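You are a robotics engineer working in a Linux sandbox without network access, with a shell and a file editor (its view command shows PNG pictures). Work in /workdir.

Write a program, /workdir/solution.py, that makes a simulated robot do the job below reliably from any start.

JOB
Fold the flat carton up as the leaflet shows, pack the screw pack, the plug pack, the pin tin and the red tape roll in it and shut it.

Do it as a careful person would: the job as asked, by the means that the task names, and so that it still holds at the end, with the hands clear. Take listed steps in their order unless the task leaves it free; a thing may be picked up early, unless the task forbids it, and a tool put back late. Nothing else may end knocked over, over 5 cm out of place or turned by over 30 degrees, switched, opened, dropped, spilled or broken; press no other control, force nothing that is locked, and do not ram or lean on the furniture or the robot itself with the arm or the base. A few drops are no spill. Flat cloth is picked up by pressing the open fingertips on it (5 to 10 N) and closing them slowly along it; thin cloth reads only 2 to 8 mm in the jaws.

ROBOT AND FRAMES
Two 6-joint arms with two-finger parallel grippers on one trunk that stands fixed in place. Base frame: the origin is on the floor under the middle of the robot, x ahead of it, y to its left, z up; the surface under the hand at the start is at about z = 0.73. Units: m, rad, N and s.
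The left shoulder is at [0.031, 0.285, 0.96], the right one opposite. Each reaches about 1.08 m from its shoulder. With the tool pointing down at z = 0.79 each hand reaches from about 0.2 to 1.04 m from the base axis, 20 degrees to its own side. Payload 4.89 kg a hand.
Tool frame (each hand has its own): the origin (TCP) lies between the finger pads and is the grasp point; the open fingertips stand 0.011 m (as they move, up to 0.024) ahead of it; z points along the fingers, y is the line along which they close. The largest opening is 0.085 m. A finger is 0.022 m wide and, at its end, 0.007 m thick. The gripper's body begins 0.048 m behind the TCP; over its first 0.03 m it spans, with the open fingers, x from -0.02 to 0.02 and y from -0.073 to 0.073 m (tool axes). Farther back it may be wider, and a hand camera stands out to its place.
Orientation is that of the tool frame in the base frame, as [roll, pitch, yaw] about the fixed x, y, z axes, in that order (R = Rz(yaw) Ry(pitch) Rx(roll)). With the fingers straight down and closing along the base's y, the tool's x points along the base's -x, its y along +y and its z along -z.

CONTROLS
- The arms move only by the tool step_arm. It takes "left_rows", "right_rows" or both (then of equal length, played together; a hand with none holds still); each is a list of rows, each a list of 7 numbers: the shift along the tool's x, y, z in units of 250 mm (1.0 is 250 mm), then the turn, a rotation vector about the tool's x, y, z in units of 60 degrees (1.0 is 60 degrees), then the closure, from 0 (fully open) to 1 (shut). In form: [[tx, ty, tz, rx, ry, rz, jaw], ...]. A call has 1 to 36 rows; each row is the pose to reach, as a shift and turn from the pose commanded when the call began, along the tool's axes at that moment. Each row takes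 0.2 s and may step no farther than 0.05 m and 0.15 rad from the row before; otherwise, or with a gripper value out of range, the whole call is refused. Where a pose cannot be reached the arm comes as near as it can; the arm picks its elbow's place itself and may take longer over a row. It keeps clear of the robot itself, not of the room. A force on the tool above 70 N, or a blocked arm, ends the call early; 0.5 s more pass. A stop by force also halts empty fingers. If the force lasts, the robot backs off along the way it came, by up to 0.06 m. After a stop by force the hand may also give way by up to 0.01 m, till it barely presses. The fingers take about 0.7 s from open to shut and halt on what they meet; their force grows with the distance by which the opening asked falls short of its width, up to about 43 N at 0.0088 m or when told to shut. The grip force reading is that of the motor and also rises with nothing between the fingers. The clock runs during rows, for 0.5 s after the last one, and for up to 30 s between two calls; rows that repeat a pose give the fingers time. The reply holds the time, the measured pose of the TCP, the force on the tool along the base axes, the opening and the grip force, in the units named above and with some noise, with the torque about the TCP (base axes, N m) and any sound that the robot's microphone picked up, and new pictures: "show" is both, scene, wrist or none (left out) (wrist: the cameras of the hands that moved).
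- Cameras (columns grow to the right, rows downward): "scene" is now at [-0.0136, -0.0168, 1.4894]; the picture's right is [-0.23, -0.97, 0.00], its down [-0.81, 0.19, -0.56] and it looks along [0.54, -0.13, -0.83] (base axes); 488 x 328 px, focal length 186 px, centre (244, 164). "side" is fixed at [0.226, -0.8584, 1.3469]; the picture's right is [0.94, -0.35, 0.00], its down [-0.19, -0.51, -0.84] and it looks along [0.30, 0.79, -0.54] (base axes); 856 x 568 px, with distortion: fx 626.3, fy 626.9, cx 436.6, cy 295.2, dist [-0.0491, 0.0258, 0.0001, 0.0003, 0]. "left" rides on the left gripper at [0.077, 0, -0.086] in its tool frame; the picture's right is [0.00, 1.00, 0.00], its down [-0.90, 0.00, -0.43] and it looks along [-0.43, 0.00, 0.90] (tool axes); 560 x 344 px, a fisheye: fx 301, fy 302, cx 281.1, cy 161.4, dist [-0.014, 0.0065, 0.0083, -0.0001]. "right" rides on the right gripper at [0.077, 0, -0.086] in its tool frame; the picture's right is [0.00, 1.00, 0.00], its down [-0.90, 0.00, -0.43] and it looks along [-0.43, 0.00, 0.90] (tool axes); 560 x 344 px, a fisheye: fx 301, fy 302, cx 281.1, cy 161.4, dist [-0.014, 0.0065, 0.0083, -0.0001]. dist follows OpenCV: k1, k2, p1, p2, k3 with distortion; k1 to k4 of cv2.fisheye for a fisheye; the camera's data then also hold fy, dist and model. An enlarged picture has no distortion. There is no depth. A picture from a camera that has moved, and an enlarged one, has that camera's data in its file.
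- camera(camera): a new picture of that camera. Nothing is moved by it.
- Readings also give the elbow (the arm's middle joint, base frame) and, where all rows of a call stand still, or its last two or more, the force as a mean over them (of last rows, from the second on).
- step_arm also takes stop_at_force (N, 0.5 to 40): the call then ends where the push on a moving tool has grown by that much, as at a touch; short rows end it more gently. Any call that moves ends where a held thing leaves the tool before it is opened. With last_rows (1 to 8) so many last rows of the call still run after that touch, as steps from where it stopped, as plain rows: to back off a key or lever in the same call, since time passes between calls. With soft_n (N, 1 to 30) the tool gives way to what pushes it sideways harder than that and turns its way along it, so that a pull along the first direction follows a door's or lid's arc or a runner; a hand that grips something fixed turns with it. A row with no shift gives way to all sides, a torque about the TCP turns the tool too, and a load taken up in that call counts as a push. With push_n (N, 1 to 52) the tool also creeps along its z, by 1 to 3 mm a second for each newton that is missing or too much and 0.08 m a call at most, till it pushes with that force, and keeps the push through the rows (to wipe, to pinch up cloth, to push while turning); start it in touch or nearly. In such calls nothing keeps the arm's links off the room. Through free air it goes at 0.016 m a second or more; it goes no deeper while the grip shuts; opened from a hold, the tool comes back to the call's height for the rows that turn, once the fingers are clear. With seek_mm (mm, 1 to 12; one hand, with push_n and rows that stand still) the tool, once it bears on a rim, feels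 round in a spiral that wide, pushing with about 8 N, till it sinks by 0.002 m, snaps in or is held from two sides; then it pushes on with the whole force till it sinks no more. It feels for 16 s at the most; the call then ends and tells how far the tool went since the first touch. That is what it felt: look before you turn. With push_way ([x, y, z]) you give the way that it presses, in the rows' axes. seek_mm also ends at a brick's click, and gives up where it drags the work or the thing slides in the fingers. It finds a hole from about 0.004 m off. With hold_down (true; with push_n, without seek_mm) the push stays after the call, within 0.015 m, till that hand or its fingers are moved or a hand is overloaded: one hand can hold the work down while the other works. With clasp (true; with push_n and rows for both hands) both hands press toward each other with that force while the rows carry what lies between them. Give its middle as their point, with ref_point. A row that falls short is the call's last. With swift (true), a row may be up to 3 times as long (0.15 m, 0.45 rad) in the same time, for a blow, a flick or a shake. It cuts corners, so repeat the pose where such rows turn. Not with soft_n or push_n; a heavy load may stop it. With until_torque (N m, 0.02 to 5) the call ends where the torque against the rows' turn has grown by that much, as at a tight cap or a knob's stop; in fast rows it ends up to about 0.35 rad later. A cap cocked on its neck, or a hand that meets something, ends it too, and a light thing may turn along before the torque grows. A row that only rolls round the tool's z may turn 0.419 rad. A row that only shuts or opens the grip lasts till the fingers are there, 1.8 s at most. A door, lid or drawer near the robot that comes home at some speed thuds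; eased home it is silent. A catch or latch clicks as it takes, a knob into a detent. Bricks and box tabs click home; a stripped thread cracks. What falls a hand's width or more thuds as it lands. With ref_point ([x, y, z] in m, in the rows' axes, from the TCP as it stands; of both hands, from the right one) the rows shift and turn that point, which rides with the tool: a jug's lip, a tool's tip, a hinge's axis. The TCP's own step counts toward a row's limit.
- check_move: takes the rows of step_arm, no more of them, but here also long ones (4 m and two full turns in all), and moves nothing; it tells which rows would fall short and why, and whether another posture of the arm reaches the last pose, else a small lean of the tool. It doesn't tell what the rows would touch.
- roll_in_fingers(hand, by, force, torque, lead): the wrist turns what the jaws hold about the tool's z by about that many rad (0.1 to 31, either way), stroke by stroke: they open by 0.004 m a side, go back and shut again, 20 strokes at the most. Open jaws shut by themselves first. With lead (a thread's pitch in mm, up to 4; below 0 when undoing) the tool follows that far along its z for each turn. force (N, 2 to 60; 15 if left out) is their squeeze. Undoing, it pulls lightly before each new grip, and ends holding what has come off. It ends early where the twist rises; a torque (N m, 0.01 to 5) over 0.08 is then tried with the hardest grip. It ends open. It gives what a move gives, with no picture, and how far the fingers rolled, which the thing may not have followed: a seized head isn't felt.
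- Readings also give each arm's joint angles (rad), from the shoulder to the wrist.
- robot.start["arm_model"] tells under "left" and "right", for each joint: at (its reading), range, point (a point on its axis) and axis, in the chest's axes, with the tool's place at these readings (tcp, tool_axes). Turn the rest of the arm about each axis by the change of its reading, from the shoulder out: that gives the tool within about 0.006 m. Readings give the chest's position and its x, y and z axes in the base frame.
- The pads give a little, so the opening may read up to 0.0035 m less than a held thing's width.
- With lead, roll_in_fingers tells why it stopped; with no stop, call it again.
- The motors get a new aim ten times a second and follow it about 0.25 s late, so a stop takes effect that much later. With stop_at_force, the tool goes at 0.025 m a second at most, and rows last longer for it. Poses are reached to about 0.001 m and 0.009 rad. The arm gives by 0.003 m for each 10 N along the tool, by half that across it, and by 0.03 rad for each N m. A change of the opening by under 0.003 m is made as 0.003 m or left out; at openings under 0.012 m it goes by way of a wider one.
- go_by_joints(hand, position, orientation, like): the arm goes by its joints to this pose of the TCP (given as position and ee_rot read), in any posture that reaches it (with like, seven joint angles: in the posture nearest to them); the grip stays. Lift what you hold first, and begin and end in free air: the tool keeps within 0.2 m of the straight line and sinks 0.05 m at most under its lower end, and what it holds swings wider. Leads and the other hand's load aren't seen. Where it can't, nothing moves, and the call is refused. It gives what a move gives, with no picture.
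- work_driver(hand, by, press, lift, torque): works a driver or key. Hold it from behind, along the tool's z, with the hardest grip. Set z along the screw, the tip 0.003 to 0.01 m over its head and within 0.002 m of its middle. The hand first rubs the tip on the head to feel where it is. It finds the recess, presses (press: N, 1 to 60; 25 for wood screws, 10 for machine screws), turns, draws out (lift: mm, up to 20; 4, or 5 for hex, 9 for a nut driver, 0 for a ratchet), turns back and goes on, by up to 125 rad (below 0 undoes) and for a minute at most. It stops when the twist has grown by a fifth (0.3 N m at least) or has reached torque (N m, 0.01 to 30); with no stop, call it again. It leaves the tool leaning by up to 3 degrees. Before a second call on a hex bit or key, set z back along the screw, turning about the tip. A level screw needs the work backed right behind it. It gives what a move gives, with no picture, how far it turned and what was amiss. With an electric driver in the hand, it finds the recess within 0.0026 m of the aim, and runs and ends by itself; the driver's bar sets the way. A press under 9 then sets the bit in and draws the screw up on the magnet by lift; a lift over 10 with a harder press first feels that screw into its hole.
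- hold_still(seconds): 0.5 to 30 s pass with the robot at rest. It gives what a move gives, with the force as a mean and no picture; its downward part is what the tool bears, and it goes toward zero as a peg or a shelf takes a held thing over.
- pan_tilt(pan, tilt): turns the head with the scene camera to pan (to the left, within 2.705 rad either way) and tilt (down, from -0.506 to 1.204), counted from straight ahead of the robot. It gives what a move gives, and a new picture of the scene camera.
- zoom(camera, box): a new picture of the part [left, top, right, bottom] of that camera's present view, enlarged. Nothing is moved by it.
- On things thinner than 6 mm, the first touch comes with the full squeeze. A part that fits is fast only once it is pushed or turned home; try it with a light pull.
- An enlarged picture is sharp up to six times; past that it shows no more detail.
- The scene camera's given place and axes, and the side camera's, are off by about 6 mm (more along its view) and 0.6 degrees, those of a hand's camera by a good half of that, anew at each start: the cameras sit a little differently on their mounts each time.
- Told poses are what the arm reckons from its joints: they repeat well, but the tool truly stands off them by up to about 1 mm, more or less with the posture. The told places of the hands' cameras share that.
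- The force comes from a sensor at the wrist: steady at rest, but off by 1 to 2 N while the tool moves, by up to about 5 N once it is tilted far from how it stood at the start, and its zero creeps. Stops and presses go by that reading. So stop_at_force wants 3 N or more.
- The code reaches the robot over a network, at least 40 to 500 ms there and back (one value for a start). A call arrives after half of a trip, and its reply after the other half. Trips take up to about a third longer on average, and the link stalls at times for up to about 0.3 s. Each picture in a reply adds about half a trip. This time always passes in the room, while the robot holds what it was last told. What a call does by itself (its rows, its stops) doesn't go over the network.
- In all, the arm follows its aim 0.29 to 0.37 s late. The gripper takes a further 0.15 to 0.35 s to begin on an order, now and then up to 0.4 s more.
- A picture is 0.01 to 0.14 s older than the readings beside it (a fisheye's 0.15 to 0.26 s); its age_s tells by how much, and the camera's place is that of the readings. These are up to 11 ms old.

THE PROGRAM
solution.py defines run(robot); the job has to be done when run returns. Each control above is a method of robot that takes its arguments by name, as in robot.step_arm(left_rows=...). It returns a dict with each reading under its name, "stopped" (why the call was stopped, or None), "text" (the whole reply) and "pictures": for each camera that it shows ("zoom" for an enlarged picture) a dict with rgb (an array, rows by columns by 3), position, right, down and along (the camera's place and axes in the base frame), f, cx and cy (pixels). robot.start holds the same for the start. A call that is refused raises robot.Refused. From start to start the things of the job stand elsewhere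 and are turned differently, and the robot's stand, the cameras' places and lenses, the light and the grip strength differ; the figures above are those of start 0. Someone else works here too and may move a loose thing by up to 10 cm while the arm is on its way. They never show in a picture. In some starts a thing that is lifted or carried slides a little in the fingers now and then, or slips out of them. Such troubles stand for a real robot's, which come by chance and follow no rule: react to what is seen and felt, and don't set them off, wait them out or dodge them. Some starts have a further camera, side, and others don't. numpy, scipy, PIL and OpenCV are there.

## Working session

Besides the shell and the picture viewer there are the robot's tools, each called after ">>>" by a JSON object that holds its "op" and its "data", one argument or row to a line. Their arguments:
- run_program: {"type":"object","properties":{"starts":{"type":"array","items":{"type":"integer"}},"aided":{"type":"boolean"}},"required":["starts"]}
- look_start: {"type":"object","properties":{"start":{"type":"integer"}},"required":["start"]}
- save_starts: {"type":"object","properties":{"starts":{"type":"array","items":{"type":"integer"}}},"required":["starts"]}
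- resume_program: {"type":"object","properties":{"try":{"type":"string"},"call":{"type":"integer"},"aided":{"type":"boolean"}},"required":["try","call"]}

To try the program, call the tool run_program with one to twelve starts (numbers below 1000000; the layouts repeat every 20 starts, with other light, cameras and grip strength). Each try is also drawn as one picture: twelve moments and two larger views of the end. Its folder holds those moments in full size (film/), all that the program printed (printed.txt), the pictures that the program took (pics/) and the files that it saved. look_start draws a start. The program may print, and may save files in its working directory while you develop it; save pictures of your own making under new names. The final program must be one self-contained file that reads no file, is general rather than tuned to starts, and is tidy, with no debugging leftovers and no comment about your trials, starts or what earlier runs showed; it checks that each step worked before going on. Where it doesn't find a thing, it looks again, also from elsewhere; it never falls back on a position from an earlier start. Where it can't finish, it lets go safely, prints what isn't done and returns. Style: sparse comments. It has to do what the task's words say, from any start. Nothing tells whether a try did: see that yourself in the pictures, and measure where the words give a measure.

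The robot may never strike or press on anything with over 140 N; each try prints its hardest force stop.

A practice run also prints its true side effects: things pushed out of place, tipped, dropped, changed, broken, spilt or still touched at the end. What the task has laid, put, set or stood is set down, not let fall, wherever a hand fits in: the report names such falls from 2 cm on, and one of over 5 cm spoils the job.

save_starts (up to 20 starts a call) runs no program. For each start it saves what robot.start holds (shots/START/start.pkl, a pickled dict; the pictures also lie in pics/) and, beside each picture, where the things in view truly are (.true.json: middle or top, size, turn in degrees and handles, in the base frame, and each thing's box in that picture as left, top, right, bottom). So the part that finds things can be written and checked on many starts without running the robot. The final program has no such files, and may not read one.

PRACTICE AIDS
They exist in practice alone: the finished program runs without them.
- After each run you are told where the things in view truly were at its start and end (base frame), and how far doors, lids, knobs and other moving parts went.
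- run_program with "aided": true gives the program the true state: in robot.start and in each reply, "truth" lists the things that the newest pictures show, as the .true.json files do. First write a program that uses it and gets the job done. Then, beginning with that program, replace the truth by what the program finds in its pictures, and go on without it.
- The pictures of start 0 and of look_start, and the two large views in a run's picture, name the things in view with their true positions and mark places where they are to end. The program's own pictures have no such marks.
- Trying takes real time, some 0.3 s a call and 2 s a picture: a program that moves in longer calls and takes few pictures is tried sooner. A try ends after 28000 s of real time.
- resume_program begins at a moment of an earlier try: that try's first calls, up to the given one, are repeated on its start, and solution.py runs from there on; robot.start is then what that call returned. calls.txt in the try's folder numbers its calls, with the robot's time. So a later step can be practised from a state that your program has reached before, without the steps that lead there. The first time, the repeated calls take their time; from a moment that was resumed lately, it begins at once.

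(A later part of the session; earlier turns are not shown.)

>>> {"op": "run_program", "data": {
  "starts": [181,182,184,189,191,199]
}}

```text
start 181: the program ran to its end; ended at 713 s after 255 calls; force stops 0; side effects: none; picture: runs/075_start181/film.png
truly, at the start (base frame, m): flat carton middle [0.537, 0.037, 0.743], turned -179.0 degrees; screw pack middle [0.795, 0.207, 0.75], turned -44.0 degrees; flat carton inside top [0.537, 0.036, 0.745], turned -179.0 degrees; plug pack middle [0.703, 0.329, 0.748], turned 63.0 degrees; pin tin middle [0.752, -0.28, 0.751], turned 30.0 degrees; red tape roll middle [0.772, -0.354, 0.751], turned 178.0 degrees; flat carton left front ear middle [0.646, 0.145, 0.743], turned to -0.0 degrees (shut 90.0, open 0.0); flat carton inner wall middle [0.533, 0.198, 0.743], turned to 0.0 degrees (shut 90.0, open 0.0); flat carton wall top middle [0.534, 0.17, 0.743], turned to -0.0 degrees (shut 90.0, open 0.0); flat carton front wall middle [0.535, 0.142, 0.743], turned to -0.0 degrees (shut 90.0, open 0.0); flat carton left side middle [0.649, 0.04, 0.743], turned to -0.0 degrees (shut 90.0, open 0.0); flat carton lid flap middle [0.545, -0.26, 0.743], turned to 0.0 degrees (shut 90.0, open 0.0); flat carton right front ear middle [0.423, 0.14, 0.743], turned to -0.0 degrees (shut 90.0, open 0.0); flat carton lid middle [0.542, -0.166, 0.743], turned to 0.0 degrees (shut 90.0, open 0.0); flat carton left lid wing middle [0.644, -0.166, 0.743], turned to 0.0 degrees (shut 90.0, open 0.0); flat carton right side middle [0.426, 0.035, 0.743], turned to -0.0 degrees (shut 90.0, open 0.0)
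truly, at the end (base frame, m): flat carton middle [0.538, 0.035, 0.743], turned -178.0 degrees; flat carton inside top [0.538, 0.033, 0.745], turned -178.0 degrees; pin tin middle [0.569, 0.005, 0.754], turned 137.0 degrees; red tape roll middle [0.506, 0.064, 0.754], turned -90.0 degrees; flat carton wall top middle [0.536, 0.111, 0.793], turned to 90.8 degrees (shut 90.0, open 0.0); flat carton right back ear middle [0.482, -0.043, 0.768], turned to 89.5 degrees (shut 90.0, open 0.0); flat carton right front ear middle [0.479, 0.109, 0.768], turned to 89.6 degrees (shut 90.0, open 0.0); flat carton back wall middle [0.54, -0.046, 0.769], turned to 87.7 degrees (shut 90.0, open 0.0); flat carton front wall middle [0.536, 0.114, 0.769], turned to 89.4 degrees (shut 90.0, open 0.0); flat carton inner wall middle [0.536, 0.107, 0.769], turned to 88.4 degrees (shut 90.0, open 0.0); flat carton lid flap middle [0.536, 0.102, 0.767], turned to 85.0 degrees (shut 90.0, open 0.0); flat carton left front ear middle [0.592, 0.112, 0.768], turned to 89.6 degrees (shut 90.0, open 0.0); flat carton left back ear middle [0.598, -0.04, 0.768], turned to 89.5 degrees (shut 90.0, open 0.0); flat carton board middle [0.63, -0.088, 0.736], turned -90.0 degrees; flat carton lid middle [0.538, 0.028, 0.79], turned to 94.7 degrees (shut 90.0, open 0.0); flat carton right lid wing middle [0.459, 0.028, 0.771], turned to 98.7 degrees (shut 90.0, open 0.0)
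truly, parts that move: flat carton left front ear turns from 90 (shut) to 0 (open) degrees: -0 at the start, -70 to 157.7 on the way, 89.6 at the end; flat carton inner wall turns from 90 (shut) to 0 (open) degrees: 0 at the start, 0 to 109.5 on the way, 88.4 at the end; flat carton wall top turns from 90 (shut) to 0 (open) degrees: -0 at the start, -0 to 98.3 on the way, 90.8 at the end; flat carton front wall turns from 90 (shut) to 0 (open) degrees: -0 at the start, -0 to 90.8 on the way, 89.4 at the end; flat carton left side turns from 90 (shut) to 0 (open) degrees: -0 at the start, -0 to 158.2 on the way, 91.4 at the end; flat carton lid flap turns from 90 (shut) to 0 (open) degrees: 0 at the start, -1 to 116.2 on the way, 85 at the end; flat carton right front ear turns from 90 (shut) to 0 (open) degrees: -0 at the start, -69.7 to 158.4 on the way, 89.6 at the end; flat carton lid turns from 90 (shut) to 0 (open) degrees: 0 at the start, -1 to 94.8 on the way, 94.7 at the end
The carton is folded, packed and shut.

start 182: the program ran to its end; ended at 741 s after 255 calls; force stops 0; side effects: none; picture: runs/075_start182/film.png
truly, at the start (base frame, m): flat carton middle [0.423, -0.034, 0.743], turned -14.0 degrees; screw pack middle [0.49, 0.412, 0.752], turned 10.0 degrees; flat carton inside top [0.424, -0.033, 0.745], turned -14.0 degrees; plug pack middle [0.37, 0.332, 0.752], turned 11.0 degrees; pin tin middle [0.424, -0.284, 0.751], turned -162.0 degrees; red tape roll middle [0.579, -0.179, 0.751], turned 10.0 degrees; flat carton right front ear middle [0.505, -0.164, 0.743], turned to -0.0 degrees (shut 90.0, open 0.0); flat carton right side middle [0.531, -0.062, 0.743], turned to 0.0 degrees (shut 90.0, open 0.0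); flat carton leaflet middle [0.783, 0.046, 0.863], turned -90.0 degrees; flat carton lid flap middle [0.498, 0.254, 0.743], turned to 0.0 degrees (shut 90.0, open 0.0); flat carton inner wall middle [0.383, -0.19, 0.743], turned to 0.0 degrees (shut 90.0, open 0.0); flat carton wall top middle [0.39, -0.163, 0.743], turned to -0.0 degrees (shut 90.0, open 0.0); flat carton front wall middle [0.397, -0.135, 0.743], turned to -0.0 degrees (shut 90.0, open 0.0); flat carton right back ear middle [0.557, 0.038, 0.743], turned to 0.0 degrees (shut 90.0, open 0.0); flat carton right lid wing middle [0.573, 0.14, 0.743], turned to 0.0 degrees (shut 90.0, open 0.0); flat carton board middle [0.451, 0.017, 0.736], turned -89.0 degrees
truly, at the end (base frame, m): flat carton middle [0.426, -0.034, 0.743], turned -16.0 degrees; screw pack middle [0.382, -0.051, 0.755], turned -106.0 degrees; flat carton inside top [0.426, -0.032, 0.745], turned -16.0 degrees; plug pack middle [0.469, -0.015, 0.755], turned -106.0 degrees; flat carton wall top middle [0.406, -0.107, 0.793], turned to 90.7 degrees (shut 90.0, open 0.0); flat carton left back ear middle [0.39, 0.055, 0.768], turned to 89.5 degrees (shut 90.0, open 0.0); flat carton back wall middle [0.447, 0.044, 0.769], turned to 87.6 degrees (shut 90.0, open 0.0); flat carton front wall middle [0.405, -0.11, 0.769], turned to 89.4 degrees (shut 90.0, open 0.0); flat carton inner wall middle [0.407, -0.103, 0.769], turned to 88.5 degrees (shut 90.0, open 0.0); flat carton lid flap middle [0.408, -0.099, 0.767], turned to 85.0 degrees (shut 90.0, open 0.0); flat carton right back ear middle [0.502, 0.024, 0.768], turned to 89.5 degrees (shut 90.0, open 0.0); flat carton left front ear middle [0.351, -0.092, 0.768], turned to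 89.6 degrees (shut 90.0, open 0.0); flat carton board middle [0.451, 0.017, 0.736], turned -89.0 degrees; flat carton lid middle [0.428, -0.027, 0.79], turned to 94.7 degrees (shut 90.0, open 0.0); flat carton right side middle [0.509, -0.057, 0.769], turned to 91.3 degrees (shut 90.0, open 0.0); flat carton left lid wing middle [0.351, -0.008, 0.771], turned to 98.6 degrees (shut 90.0, open 0.0)
truly, parts that move: flat carton right front ear turns from 90 (shut) to 0 (open) degrees: -0 at the start, -72.7 to 158.2 on the way, 89.6 at the end; flat carton right side turns from 90 (shut) to 0 (open) degrees: 0 at the start, 0 to 159.1 on the way, 91.3 at the end; flat carton lid flap turns from 90 (shut) to 0 (open) degrees: 0 at the start, -3.5 to 113.6 on the way, 85 at the end; flat carton inner wall turns from 90 (shut) to 0 (open) degrees: 0 at the start, 0 to 108.8 on the way, 88.5 at the end; flat carton wall top turns from 90 (shut) to 0 (open) degrees: -0 at the start, -0 to 98.4 on the way, 90.7 at the end; flat carton front wall turns from 90 (shut) to 0 (open) degrees: -0 at the start, -0.1 to 90.7 on the way, 89.4 at the end; flat carton right back ear turns from 90 (shut) to 0 (open) degrees: 0 at the start, -72.7 to 160.6 on the way, 89.5 at the end; flat carton right lid wing turns from 90 (shut) to 0 (open) degrees: 0 at the start, 0 to 167.2 on the way, 98.3 at the end
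The carton is folded, packed and shut.

start 184: the program ran to its end; ended at 747 s after 254 calls; force stops 0; side effects: none; picture: runs/075_start184/film.png
truly, at the start (base frame, m): flat carton middle [0.442, -0.046, 0.743], turned 168.0 degrees; screw pack middle [0.469, 0.226, 0.752], turned -35.0 degrees; flat carton inside top [0.442, -0.048, 0.745], turned 168.0 degrees; plug pack middle [0.575, 0.258, 0.752], turned 73.0 degrees; pin tin middle [0.619, -0.38, 0.751], turned -149.0 degrees; red tape roll middle [0.491, -0.405, 0.751], turned 44.0 degrees; flat carton left lid wing middle [0.497, -0.27, 0.743], turned to 0.0 degrees (shut 90.0, open 0.0); flat carton left back ear middle [0.529, -0.171, 0.743], turned to 0.0 degrees (shut 90.0, open 0.0); flat carton lid middle [0.399, -0.245, 0.743], turned to 0.0 degrees (shut 90.0, open 0.0); flat carton back wall middle [0.42, -0.148, 0.743], turned to -0.0 degrees (shut 90.0, open 0.0); flat carton lid flap middle [0.379, -0.337, 0.743], turned to 0.0 degrees (shut 90.0, open 0.0); flat carton board middle [0.498, -0.096, 0.736], turned -93.0 degrees; flat carton left side middle [0.551, -0.07, 0.743], turned to -0.0 degrees (shut 90.0, open 0.0); flat carton inner wall middle [0.476, 0.111, 0.743], turned to 0.0 degrees (shut 90.0, open 0.0); flat carton wall top middle [0.47, 0.083, 0.743], turned to -0.0 degrees (shut 90.0, open 0.0); flat carton left front ear middle [0.573, 0.033, 0.743], turned to -0.0 degrees (shut 90.0, open 0.0)
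truly, at the end (base frame, m): flat carton middle [0.443, -0.047, 0.743], turned 167.0 degrees; screw pack middle [0.485, -0.027, 0.755], turned -103.0 degrees; flat carton inside top [0.442, -0.049, 0.745], turned 167.0 degrees; plug pack middle [0.399, -0.071, 0.755], turned -103.0 degrees; pin tin middle [0.466, -0.084, 0.754], turned -72.0 degrees; red tape roll middle [0.419, -0.013, 0.754], turned 136.0 degrees; flat carton wall top middle [0.46, 0.027, 0.793], turned to 90.9 degrees (shut 90.0, open 0.0); flat carton left back ear middle [0.482, -0.134, 0.768], turned to 89.5 degrees (shut 90.0, open 0.0); flat carton right front ear middle [0.405, 0.039, 0.768], turned to 89.6 degrees (shut 90.0, open 0.0); flat carton front wall middle [0.461, 0.03, 0.769], turned to 89.4 degrees (shut 90.0, open 0.0); flat carton back wall middle [0.425, -0.126, 0.769], turned to 87.7 degrees (shut 90.0, open 0.0); flat carton inner wall middle [0.459, 0.023, 0.769], turned to 88.3 degrees (shut 90.0, open 0.0); flat carton lid flap middle [0.458, 0.018, 0.766], turned to 84.8 degrees (shut 90.0, open 0.0); flat carton left front ear middle [0.515, 0.014, 0.768], turned to 89.6 degrees (shut 90.0, open 0.0); flat carton right back ear middle [0.37, -0.109, 0.768], turned to 89.5 degrees (shut 90.0, open 0.0); flat carton lid middle [0.441, -0.054, 0.79], turned to 94.9 degrees (shut 90.0, open 0.0)
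truly, parts that move: flat carton left lid wing turns from 90 (shut) to 0 (open) degrees: 0 at the start, 0 to 167.6 on the way, 98.8 at the end; flat carton left back ear turns from 90 (shut) to 0 (open) degrees: 0 at the start, -72.1 to 162 on the way, 89.5 at the end; flat carton lid turns from 90 (shut) to 0 (open) degrees: 0 at the start, -1 to 94.9 on the way, 94.9 at the end; flat carton back wall turns from 90 (shut) to 0 (open) degrees: -0 at the start, -0.7 to 90.7 on the way, 87.7 at the end; flat carton lid flap turns from 90 (shut) to 0 (open) degrees: 0 at the start, -1.2 to 115.9 on the way, 84.8 at the end; flat carton left side turns from 90 (shut) to 0 (open) degrees: -0 at the start, -0 to 158.9 on the way, 91.4 at the end; flat carton inner wall turns from 90 (shut) to 0 (open) degrees: 0 at the start, 0 to 108.6 on the way, 88.3 at the end; flat carton wall top turns from 90 (shut) to 0 (open) degrees: -0 at the start, -0 to 98.4 on the way, 90.9 at the end
The carton is folded, packed and shut.

start 189: the program ran to its end; ended at 794 s after 254 calls; force stops 0; side effects: none; picture: runs/075_start189/film.png
truly, at the start (base frame, m): flat carton middle [0.581, 0.095, 0.743], turned 164.0 degrees; screw pack middle [0.51, 0.338, 0.752], turned -88.0 degrees; flat carton inside top [0.58, 0.094, 0.745], turned 164.0 degrees; plug pack middle [0.596, 0.384, 0.752], turned 37.0 degrees; pin tin middle [0.515, -0.322, 0.751], turned -31.0 degrees; red tape roll middle [0.677, -0.326, 0.751], turned 135.0 degrees; flat carton lid middle [0.525, -0.1, 0.743], turned to -0.0 degrees (shut 90.0, open 0.0); flat carton lid flap middle [0.499, -0.191, 0.743], turned to 0.0 degrees (shut 90.0, open 0.0); flat carton left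 lid wing middle [0.622, -0.131, 0.743], turned to 0.0 degrees (shut 90.0, open 0.0); flat carton inner wall middle [0.625, 0.25, 0.743], turned to -0.0 degrees (shut 90.0, open 0.0); flat carton wall top middle [0.617, 0.223, 0.743], turned to -0.0 degrees (shut 90.0, open 0.0); flat carton right lid wing middle [0.427, -0.075, 0.743], turned to 0.0 degrees (shut 90.0, open 0.0); flat carton back wall middle [0.552, -0.005, 0.743], turned to -0.0 degrees (shut 90.0, open 0.0); flat carton front wall middle [0.609, 0.196, 0.743], turned to -0.0 degrees (shut 90.0, open 0.0); flat carton left back ear middle [0.66, -0.035, 0.743], turned to 0.0 degrees (shut 90.0, open 0.0); flat carton right front ear middle [0.502, 0.227, 0.743], turned to -0.0 degrees (shut 90.0, open 0.0)
truly, at the end (base frame, m): flat carton middle [0.582, 0.095, 0.743], turned 165.0 degrees; screw pack middle [0.626, 0.112, 0.755], turned -106.0 degrees; flat carton inside top [0.582, 0.093, 0.745], turned 165.0 degrees; plug pack middle [0.539, 0.073, 0.755], turned -106.0 degrees; pin tin middle [0.603, 0.055, 0.754], turned 42.0 degrees; red tape roll middle [0.559, 0.129, 0.754], turned -136.0 degrees; flat carton right front ear middle [0.548, 0.183, 0.768], turned to 89.6 degrees (shut 90.0, open 0.0); flat carton back wall middle [0.561, 0.017, 0.769], turned to 87.7 degrees (shut 90.0, open 0.0); flat carton wall top middle [0.602, 0.168, 0.794], turned to 89.8 degrees (shut 90.0, open 0.0); flat carton right back ear middle [0.506, 0.037, 0.768], turned to 89.5 degrees (shut 90.0, open 0.0); flat carton left back ear middle [0.618, 0.006, 0.768], turned to 89.5 degrees (shut 90.0, open 0.0); flat carton front wall middle [0.603, 0.171, 0.769], turned to 89.4 degrees (shut 90.0, open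 0.0); flat carton inner wall middle [0.601, 0.164, 0.769], turned to 89.4 degrees (shut 90.0, open 0.0); flat carton lid flap middle [0.6, 0.16, 0.766], turned to 84.8 degrees (shut 90.0, open 0.0); flat carton right side middle [0.499, 0.117, 0.769], turned to 91.4 degrees (shut 90.0, open 0.0); flat carton board middle [0.577, 0.026, 0.736], turned -91.0 degrees
truly, parts that move: flat carton lid turns from 90 (shut) to 0 (open) degrees: -0 at the start, -1.2 to 94.9 on the way, 94.9 at the end; flat carton lid flap turns from 90 (shut) to 0 (open) degrees: 0 at the start, -4.4 to 113.9 on the way, 84.8 at the end; flat carton left lid wing turns from 90 (shut) to 0 (open) degrees: 0 at the start, 0 to 165 on the way, 96.9 at the end; flat carton inner wall turns from 90 (shut) to 0 (open) degrees: -0 at the start, -0 to 109.1 on the way, 89.4 at the end; flat carton wall top turns from 90 (shut) to 0 (open) degrees: -0 at the start, -0 to 98.4 on the way, 89.8 at the end; flat carton right lid wing turns from 90 (shut) to 0 (open) degrees: 0 at the start, 0 to 166.3 on the way, 97.9 at the end; flat carton back wall turns from 90 (shut) to 0 (open) degrees: -0 at the start, -0 to 90.6 on the way, 87.7 at the end; flat carton front wall turns from 90 (shut) to 0 (open) degrees: -0 at the start, -0.1 to 90.7 on the way, 89.4 at the end
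The carton is folded, packed and shut.

start 191: the program ran to its end; ended at 719 s after 251 calls; force stops 0; side effects: none; picture: runs/075_start191/film.png
truly, at the start (base frame, m): flat carton middle [0.488, -0.123, 0.743], turned -13.0 degrees; screw pack middle [0.604, 0.306, 0.752], turned -3.0 degrees; flat carton inside top [0.488, -0.122, 0.745], turned -13.0 degrees; plug pack middle [0.468, 0.301, 0.752], turned 34.0 degrees; pin tin middle [0.622, -0.354, 0.751], turned 140.0 degrees; red tape roll middle [0.489, -0.437, 0.751], turned 87.0 degrees; flat carton leaflet middle [0.813, 0.097, 0.863], turned -89.0 degrees; flat carton lid flap middle [0.556, 0.167, 0.743], turned to 0.0 degrees (shut 90.0, open 0.0); flat carton right lid wing middle [0.634, 0.055, 0.743], turned to 0.0 degrees (shut 90.0, open 0.0); flat carton lid middle [0.535, 0.075, 0.743], turned to 0.0 degrees (shut 90.0, open 0.0); flat carton right back ear middle [0.62, -0.048, 0.743], turned to 0.0 degrees (shut 90.0, open 0.0); flat carton left lid wing middle [0.437, 0.101, 0.743], turned to 0.0 degrees (shut 90.0, open 0.0); flat carton right front ear middle [0.573, -0.251, 0.743], turned to -0.0 degrees (shut 90.0, open 0.0); flat carton back wall middle [0.512, -0.022, 0.743], turned to -0.0 degrees (shut 90.0, open 0.0); flat carton board middle [0.506, -0.052, 0.736], turned -93.0 degrees; flat carton inner wall middle [0.451, -0.28, 0.743], turned to 0.0 degrees (shut 90.0, open 0.0)
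truly, at the end (base frame, m): flat carton middle [0.492, -0.123, 0.743], turned -13.0 degrees; screw pack middle [0.449, -0.143, 0.755], turned -104.0 degrees; flat carton inside top [0.492, -0.121, 0.745], turned -13.0 degrees; plug pack middle [0.534, -0.103, 0.755], turned -103.0 degrees; pin tin middle [0.469, -0.086, 0.754], turned -143.0 degrees; red tape roll middle [0.516, -0.159, 0.754], turned 164.0 degrees; flat carton wall top middle [0.474, -0.197, 0.793], turned to 90.8 degrees (shut 90.0, open 0.0); flat carton left back ear middle [0.453, -0.036, 0.768], turned to 89.5 degrees (shut 90.0, open 0.0); flat carton front wall middle [0.473, -0.2, 0.769], turned to 89.4 degrees (shut 90.0, open 0.0); flat carton right front ear middle [0.529, -0.21, 0.768], turned to 89.6 degrees (shut 90.0, open 0.0); flat carton back wall middle [0.51, -0.045, 0.769], turned to 87.6 degrees (shut 90.0, open 0.0); flat carton inner wall middle [0.475, -0.193, 0.769], turned to 88.3 degrees (shut 90.0, open 0.0); flat carton lid flap middle [0.476, -0.189, 0.767], turned to 85.2 degrees (shut 90.0, open 0.0); flat carton left front ear middle [0.419, -0.184, 0.768], turned to 89.6 degrees (shut 90.0, open 0.0); flat carton board middle [0.506, -0.052, 0.736], turned -93.0 degrees; flat carton right back ear middle [0.566, -0.063, 0.768], turned to 89.5 degrees (shut 90.0, open 0.0)
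truly, parts that move: flat carton lid flap turns from 90 (shut) to 0 (open) degrees: 0 at the start, -3.7 to 114 on the way, 85.2 at the end; flat carton right lid wing turns from 90 (shut) to 0 (open) degrees: 0 at the start, 0 to 167.6 on the way, 98.4 at the end; flat carton lid turns from 90 (shut) to 0 (open) degrees: 0 at the start, -1 to 94.5 on the way, 94.5 at the end; flat carton right back ear turns from 90 (shut) to 0 (open) degrees: 0 at the start, -71.2 to 160.2 on the way, 89.5 at the end; flat carton left lid wing turns from 90 (shut) to 0 (open) degrees: 0 at the start, 0 to 167.5 on the way, 98.2 at the end; flat carton right front ear turns from 90 (shut) to 0 (open) degrees: -0 at the start, -71.2 to 158.8 on the way, 89.6 at the end; flat carton back wall turns from 90 (shut) to 0 (open) degrees: -0 at the start, -0.2 to 90.6 on the way, 87.6 at the end; flat carton inner wall turns from 90 (shut) to 0 (open) degrees: 0 at the start, 0 to 107.4 on the way, 88.3 at the end
The carton is folded, packed and shut.

start 199: the program ran to its end; ended at 734 s after 252 calls; force stops 0; side effects: none; picture: runs/075_start199/film.png
truly, at the start (base frame, m): flat carton middle [0.486, -0.125, 0.743], turned -3.0 degrees; screw pack middle [0.498, 0.26, 0.752], turned -108.0 degrees; flat carton inside top [0.486, -0.124, 0.745], turned -3.0 degrees; plug pack middle [0.59, 0.36, 0.752], turned 68.0 degrees; pin tin middle [0.624, -0.333, 0.751], turned 38.0 degrees; red tape roll middle [0.513, -0.385, 0.751], turned -146.0 degrees; flat carton right lid wing middle [0.598, 0.075, 0.743], turned to 0.0 degrees (shut 90.0, open 0.0); flat carton leaflet middle [0.853, 0.072, 0.863], turned -91.0 degrees; flat carton lid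 flap middle [0.502, 0.172, 0.743], turned to 0.0 degrees (shut 90.0, open 0.0); flat carton lid middle [0.497, 0.078, 0.743], turned to 0.0 degrees (shut 90.0, open 0.0); flat carton right back ear middle [0.603, -0.028, 0.743], turned to 0.0 degrees (shut 90.0, open 0.0); flat carton board middle [0.541, -0.036, 0.736], turned -89.0 degrees; flat carton back wall middle [0.491, -0.021, 0.743], turned to -0.0 degrees (shut 90.0, open 0.0); flat carton inner wall middle [0.476, -0.286, 0.743], turned to 0.0 degrees (shut 90.0, open 0.0); flat carton left lid wing middle [0.396, 0.086, 0.743], turned to 0.0 degrees (shut 90.0, open 0.0); flat carton wall top middle [0.478, -0.258, 0.743], turned to -0.0 degrees (shut 90.0, open 0.0)
truly, at the end (base frame, m): flat carton middle [0.487, -0.124, 0.743], turned -4.0 degrees; flat carton inside top [0.487, -0.122, 0.745], turned -4.0 degrees; plug pack middle [0.526, -0.095, 0.755], turned -94.0 degrees; pin tin middle [0.458, -0.088, 0.754], turned 123.0 degrees; red tape roll middle [0.515, -0.154, 0.754], turned -44.0 degrees; flat carton wall top middle [0.481, -0.2, 0.793], turned to 90.7 degrees (shut 90.0, open 0.0); flat carton left back ear middle [0.434, -0.044, 0.768], turned to 89.5 degrees (shut 90.0, open 0.0); flat carton back wall middle [0.492, -0.044, 0.769], turned to 87.7 degrees (shut 90.0, open 0.0); flat carton front wall middle [0.481, -0.203, 0.769], turned to 89.4 degrees (shut 90.0, open 0.0); flat carton inner wall middle [0.482, -0.196, 0.769], turned to 88.4 degrees (shut 90.0, open 0.0); flat carton left front ear middle [0.425, -0.196, 0.768], turned to 89.6 degrees (shut 90.0, open 0.0); flat carton right front ear middle [0.538, -0.204, 0.768], turned to 89.6 degrees (shut 90.0, open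 0.0); flat carton right back ear middle [0.55, -0.052, 0.768], turned to 89.5 degrees (shut 90.0, open 0.0); flat carton board middle [0.541, -0.036, 0.736], turned -89.0 degrees; flat carton lid middle [0.487, -0.117, 0.79], turned to 94.9 degrees (shut 90.0, open 0.0); flat carton left lid wing middle [0.408, -0.114, 0.771], turned to 99.0 degrees (shut 90.0, open 0.0)
truly, parts that move: flat carton right lid wing turns from 90 (shut) to 0 (open) degrees: 0 at the start, 0 to 167.3 on the way, 98.5 at the end; flat carton lid flap turns from 90 (shut) to 0 (open) degrees: 0 at the start, -2.1 to 114.6 on the way, 84.8 at the end; flat carton lid turns from 90 (shut) to 0 (open) degrees: 0 at the start, -1 to 94.9 on the way, 94.9 at the end; flat carton right back ear turns from 90 (shut) to 0 (open) degrees: 0 at the start, -71.1 to 160.8 on the way, 89.5 at the end; flat carton back wall turns from 90 (shut) to 0 (open) degrees: -0 at the start, -0 to 90.6 on the way, 87.7 at the end; flat carton inner wall turns from 90 (shut) to 0 (open) degrees: 0 at the start, 0 to 108.2 on the way, 88.4 at the end; flat carton left lid wing turns from 90 (shut) to 0 (open) degrees: 0 at the start, 0 to 168 on the way, 99 at the end; flat carton wall top turns from 90 (shut) to 0 (open) degrees: -0 at the start, -0 to 98.4 on the way, 90.7 at the end
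The carton is folded, packed and shut.
```

```bash
cd /workdir && python3 inside.py 075; for d in runs/075_*; do echo "== $d"; cat $d/printed.txt; done; cat inside.py
```

```text
== runs/075_start181
The carton is folded, packed and shut.
== runs/075_start182
The carton is folded, packed and shut.
== runs/075_start184
The carton is folded, packed and shut.
== runs/075_start189
The carton is folded, packed and shut.
== runs/075_start191
The carton is folded, packed and shut.
== runs/075_start199
The carton is folded, packed and shut.
"""inside.py RUNNO : the last look into the open box and the last picture of each start -> pics/m.png"""
import sys,glob,cv2,numpy as np
rows=[]
for r in sorted(glob.glob(f'runs/{sys.argv[1]}_*')):
    P=sorted(glob.glob(r+'/pics/*_left.png')+glob.glob(r+'/pics/*_right.png'),key=lambda f:int(f.split('/')[-1].split('_')[0]))
    N=sorted({int(f.split('/')[-1].split('_')[0]) for f in P})
    one=lambda n:[f for f in P if int(f.split('/')[-1].split('_')[0])==n][0]
    ims=[cv2.imread(one(n))[20:300,130:430] for n in (N[-3],N[-1])]
    cv2.putText(ims[0],r.split('start')[1],(5,20),0,.7,(255,255,255),2)
    rows.append(cv2.resize(np.vstack(ims),None,fx=.8,fy=.8,interpolation=cv2.INTER_AREA))
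while len(rows)%6: rows.append(rows[0]*0)
cv2.imwrite('pics/m.png',np.vstack([np.hstack(rows[i:i+6]) for i in range(0,len(rows),6)]))
```

View /workdir/pics/m.png

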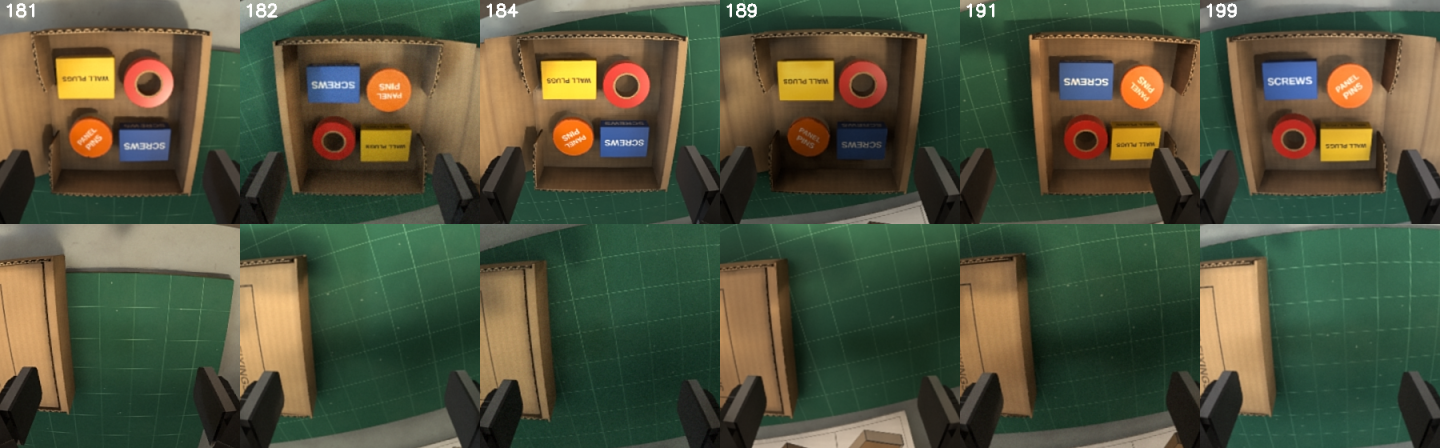

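View /workdir/runs/075_start199/film.png

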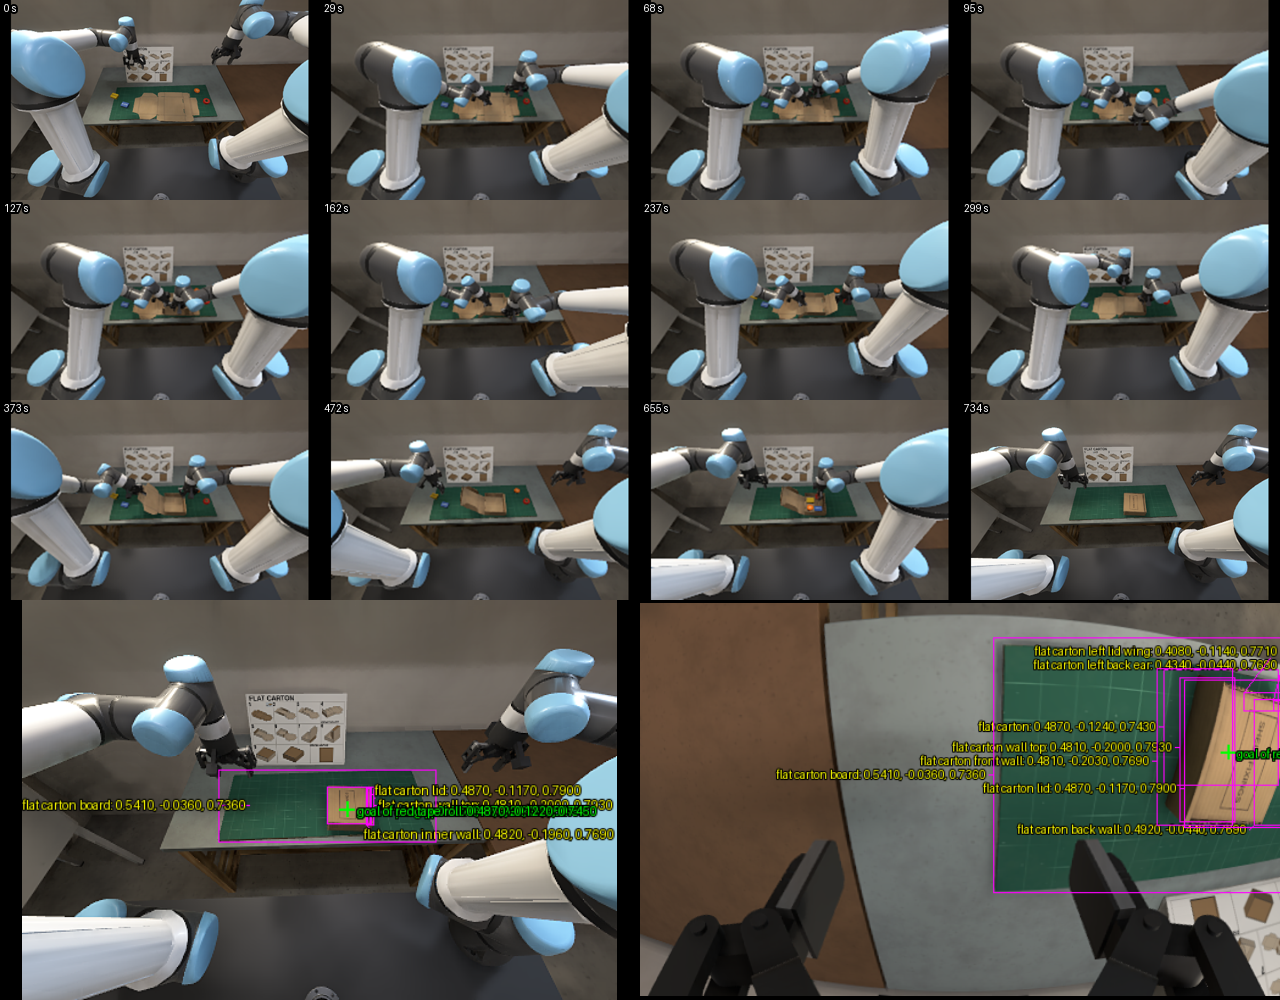

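```bash
cd /workdir && cmp solution.py final_073.py && echo same && grep -nE "open\(|imread|imwrite|pickle|truth|np\.load|np\.save" solution.py; grep -nE "^(import|from) " solution.py
```

```text
same
2:import itertools
3:import re
5:import cv2
6:import numpy as np
7:from scipy.spatial.transform import Rotation as Rot
```

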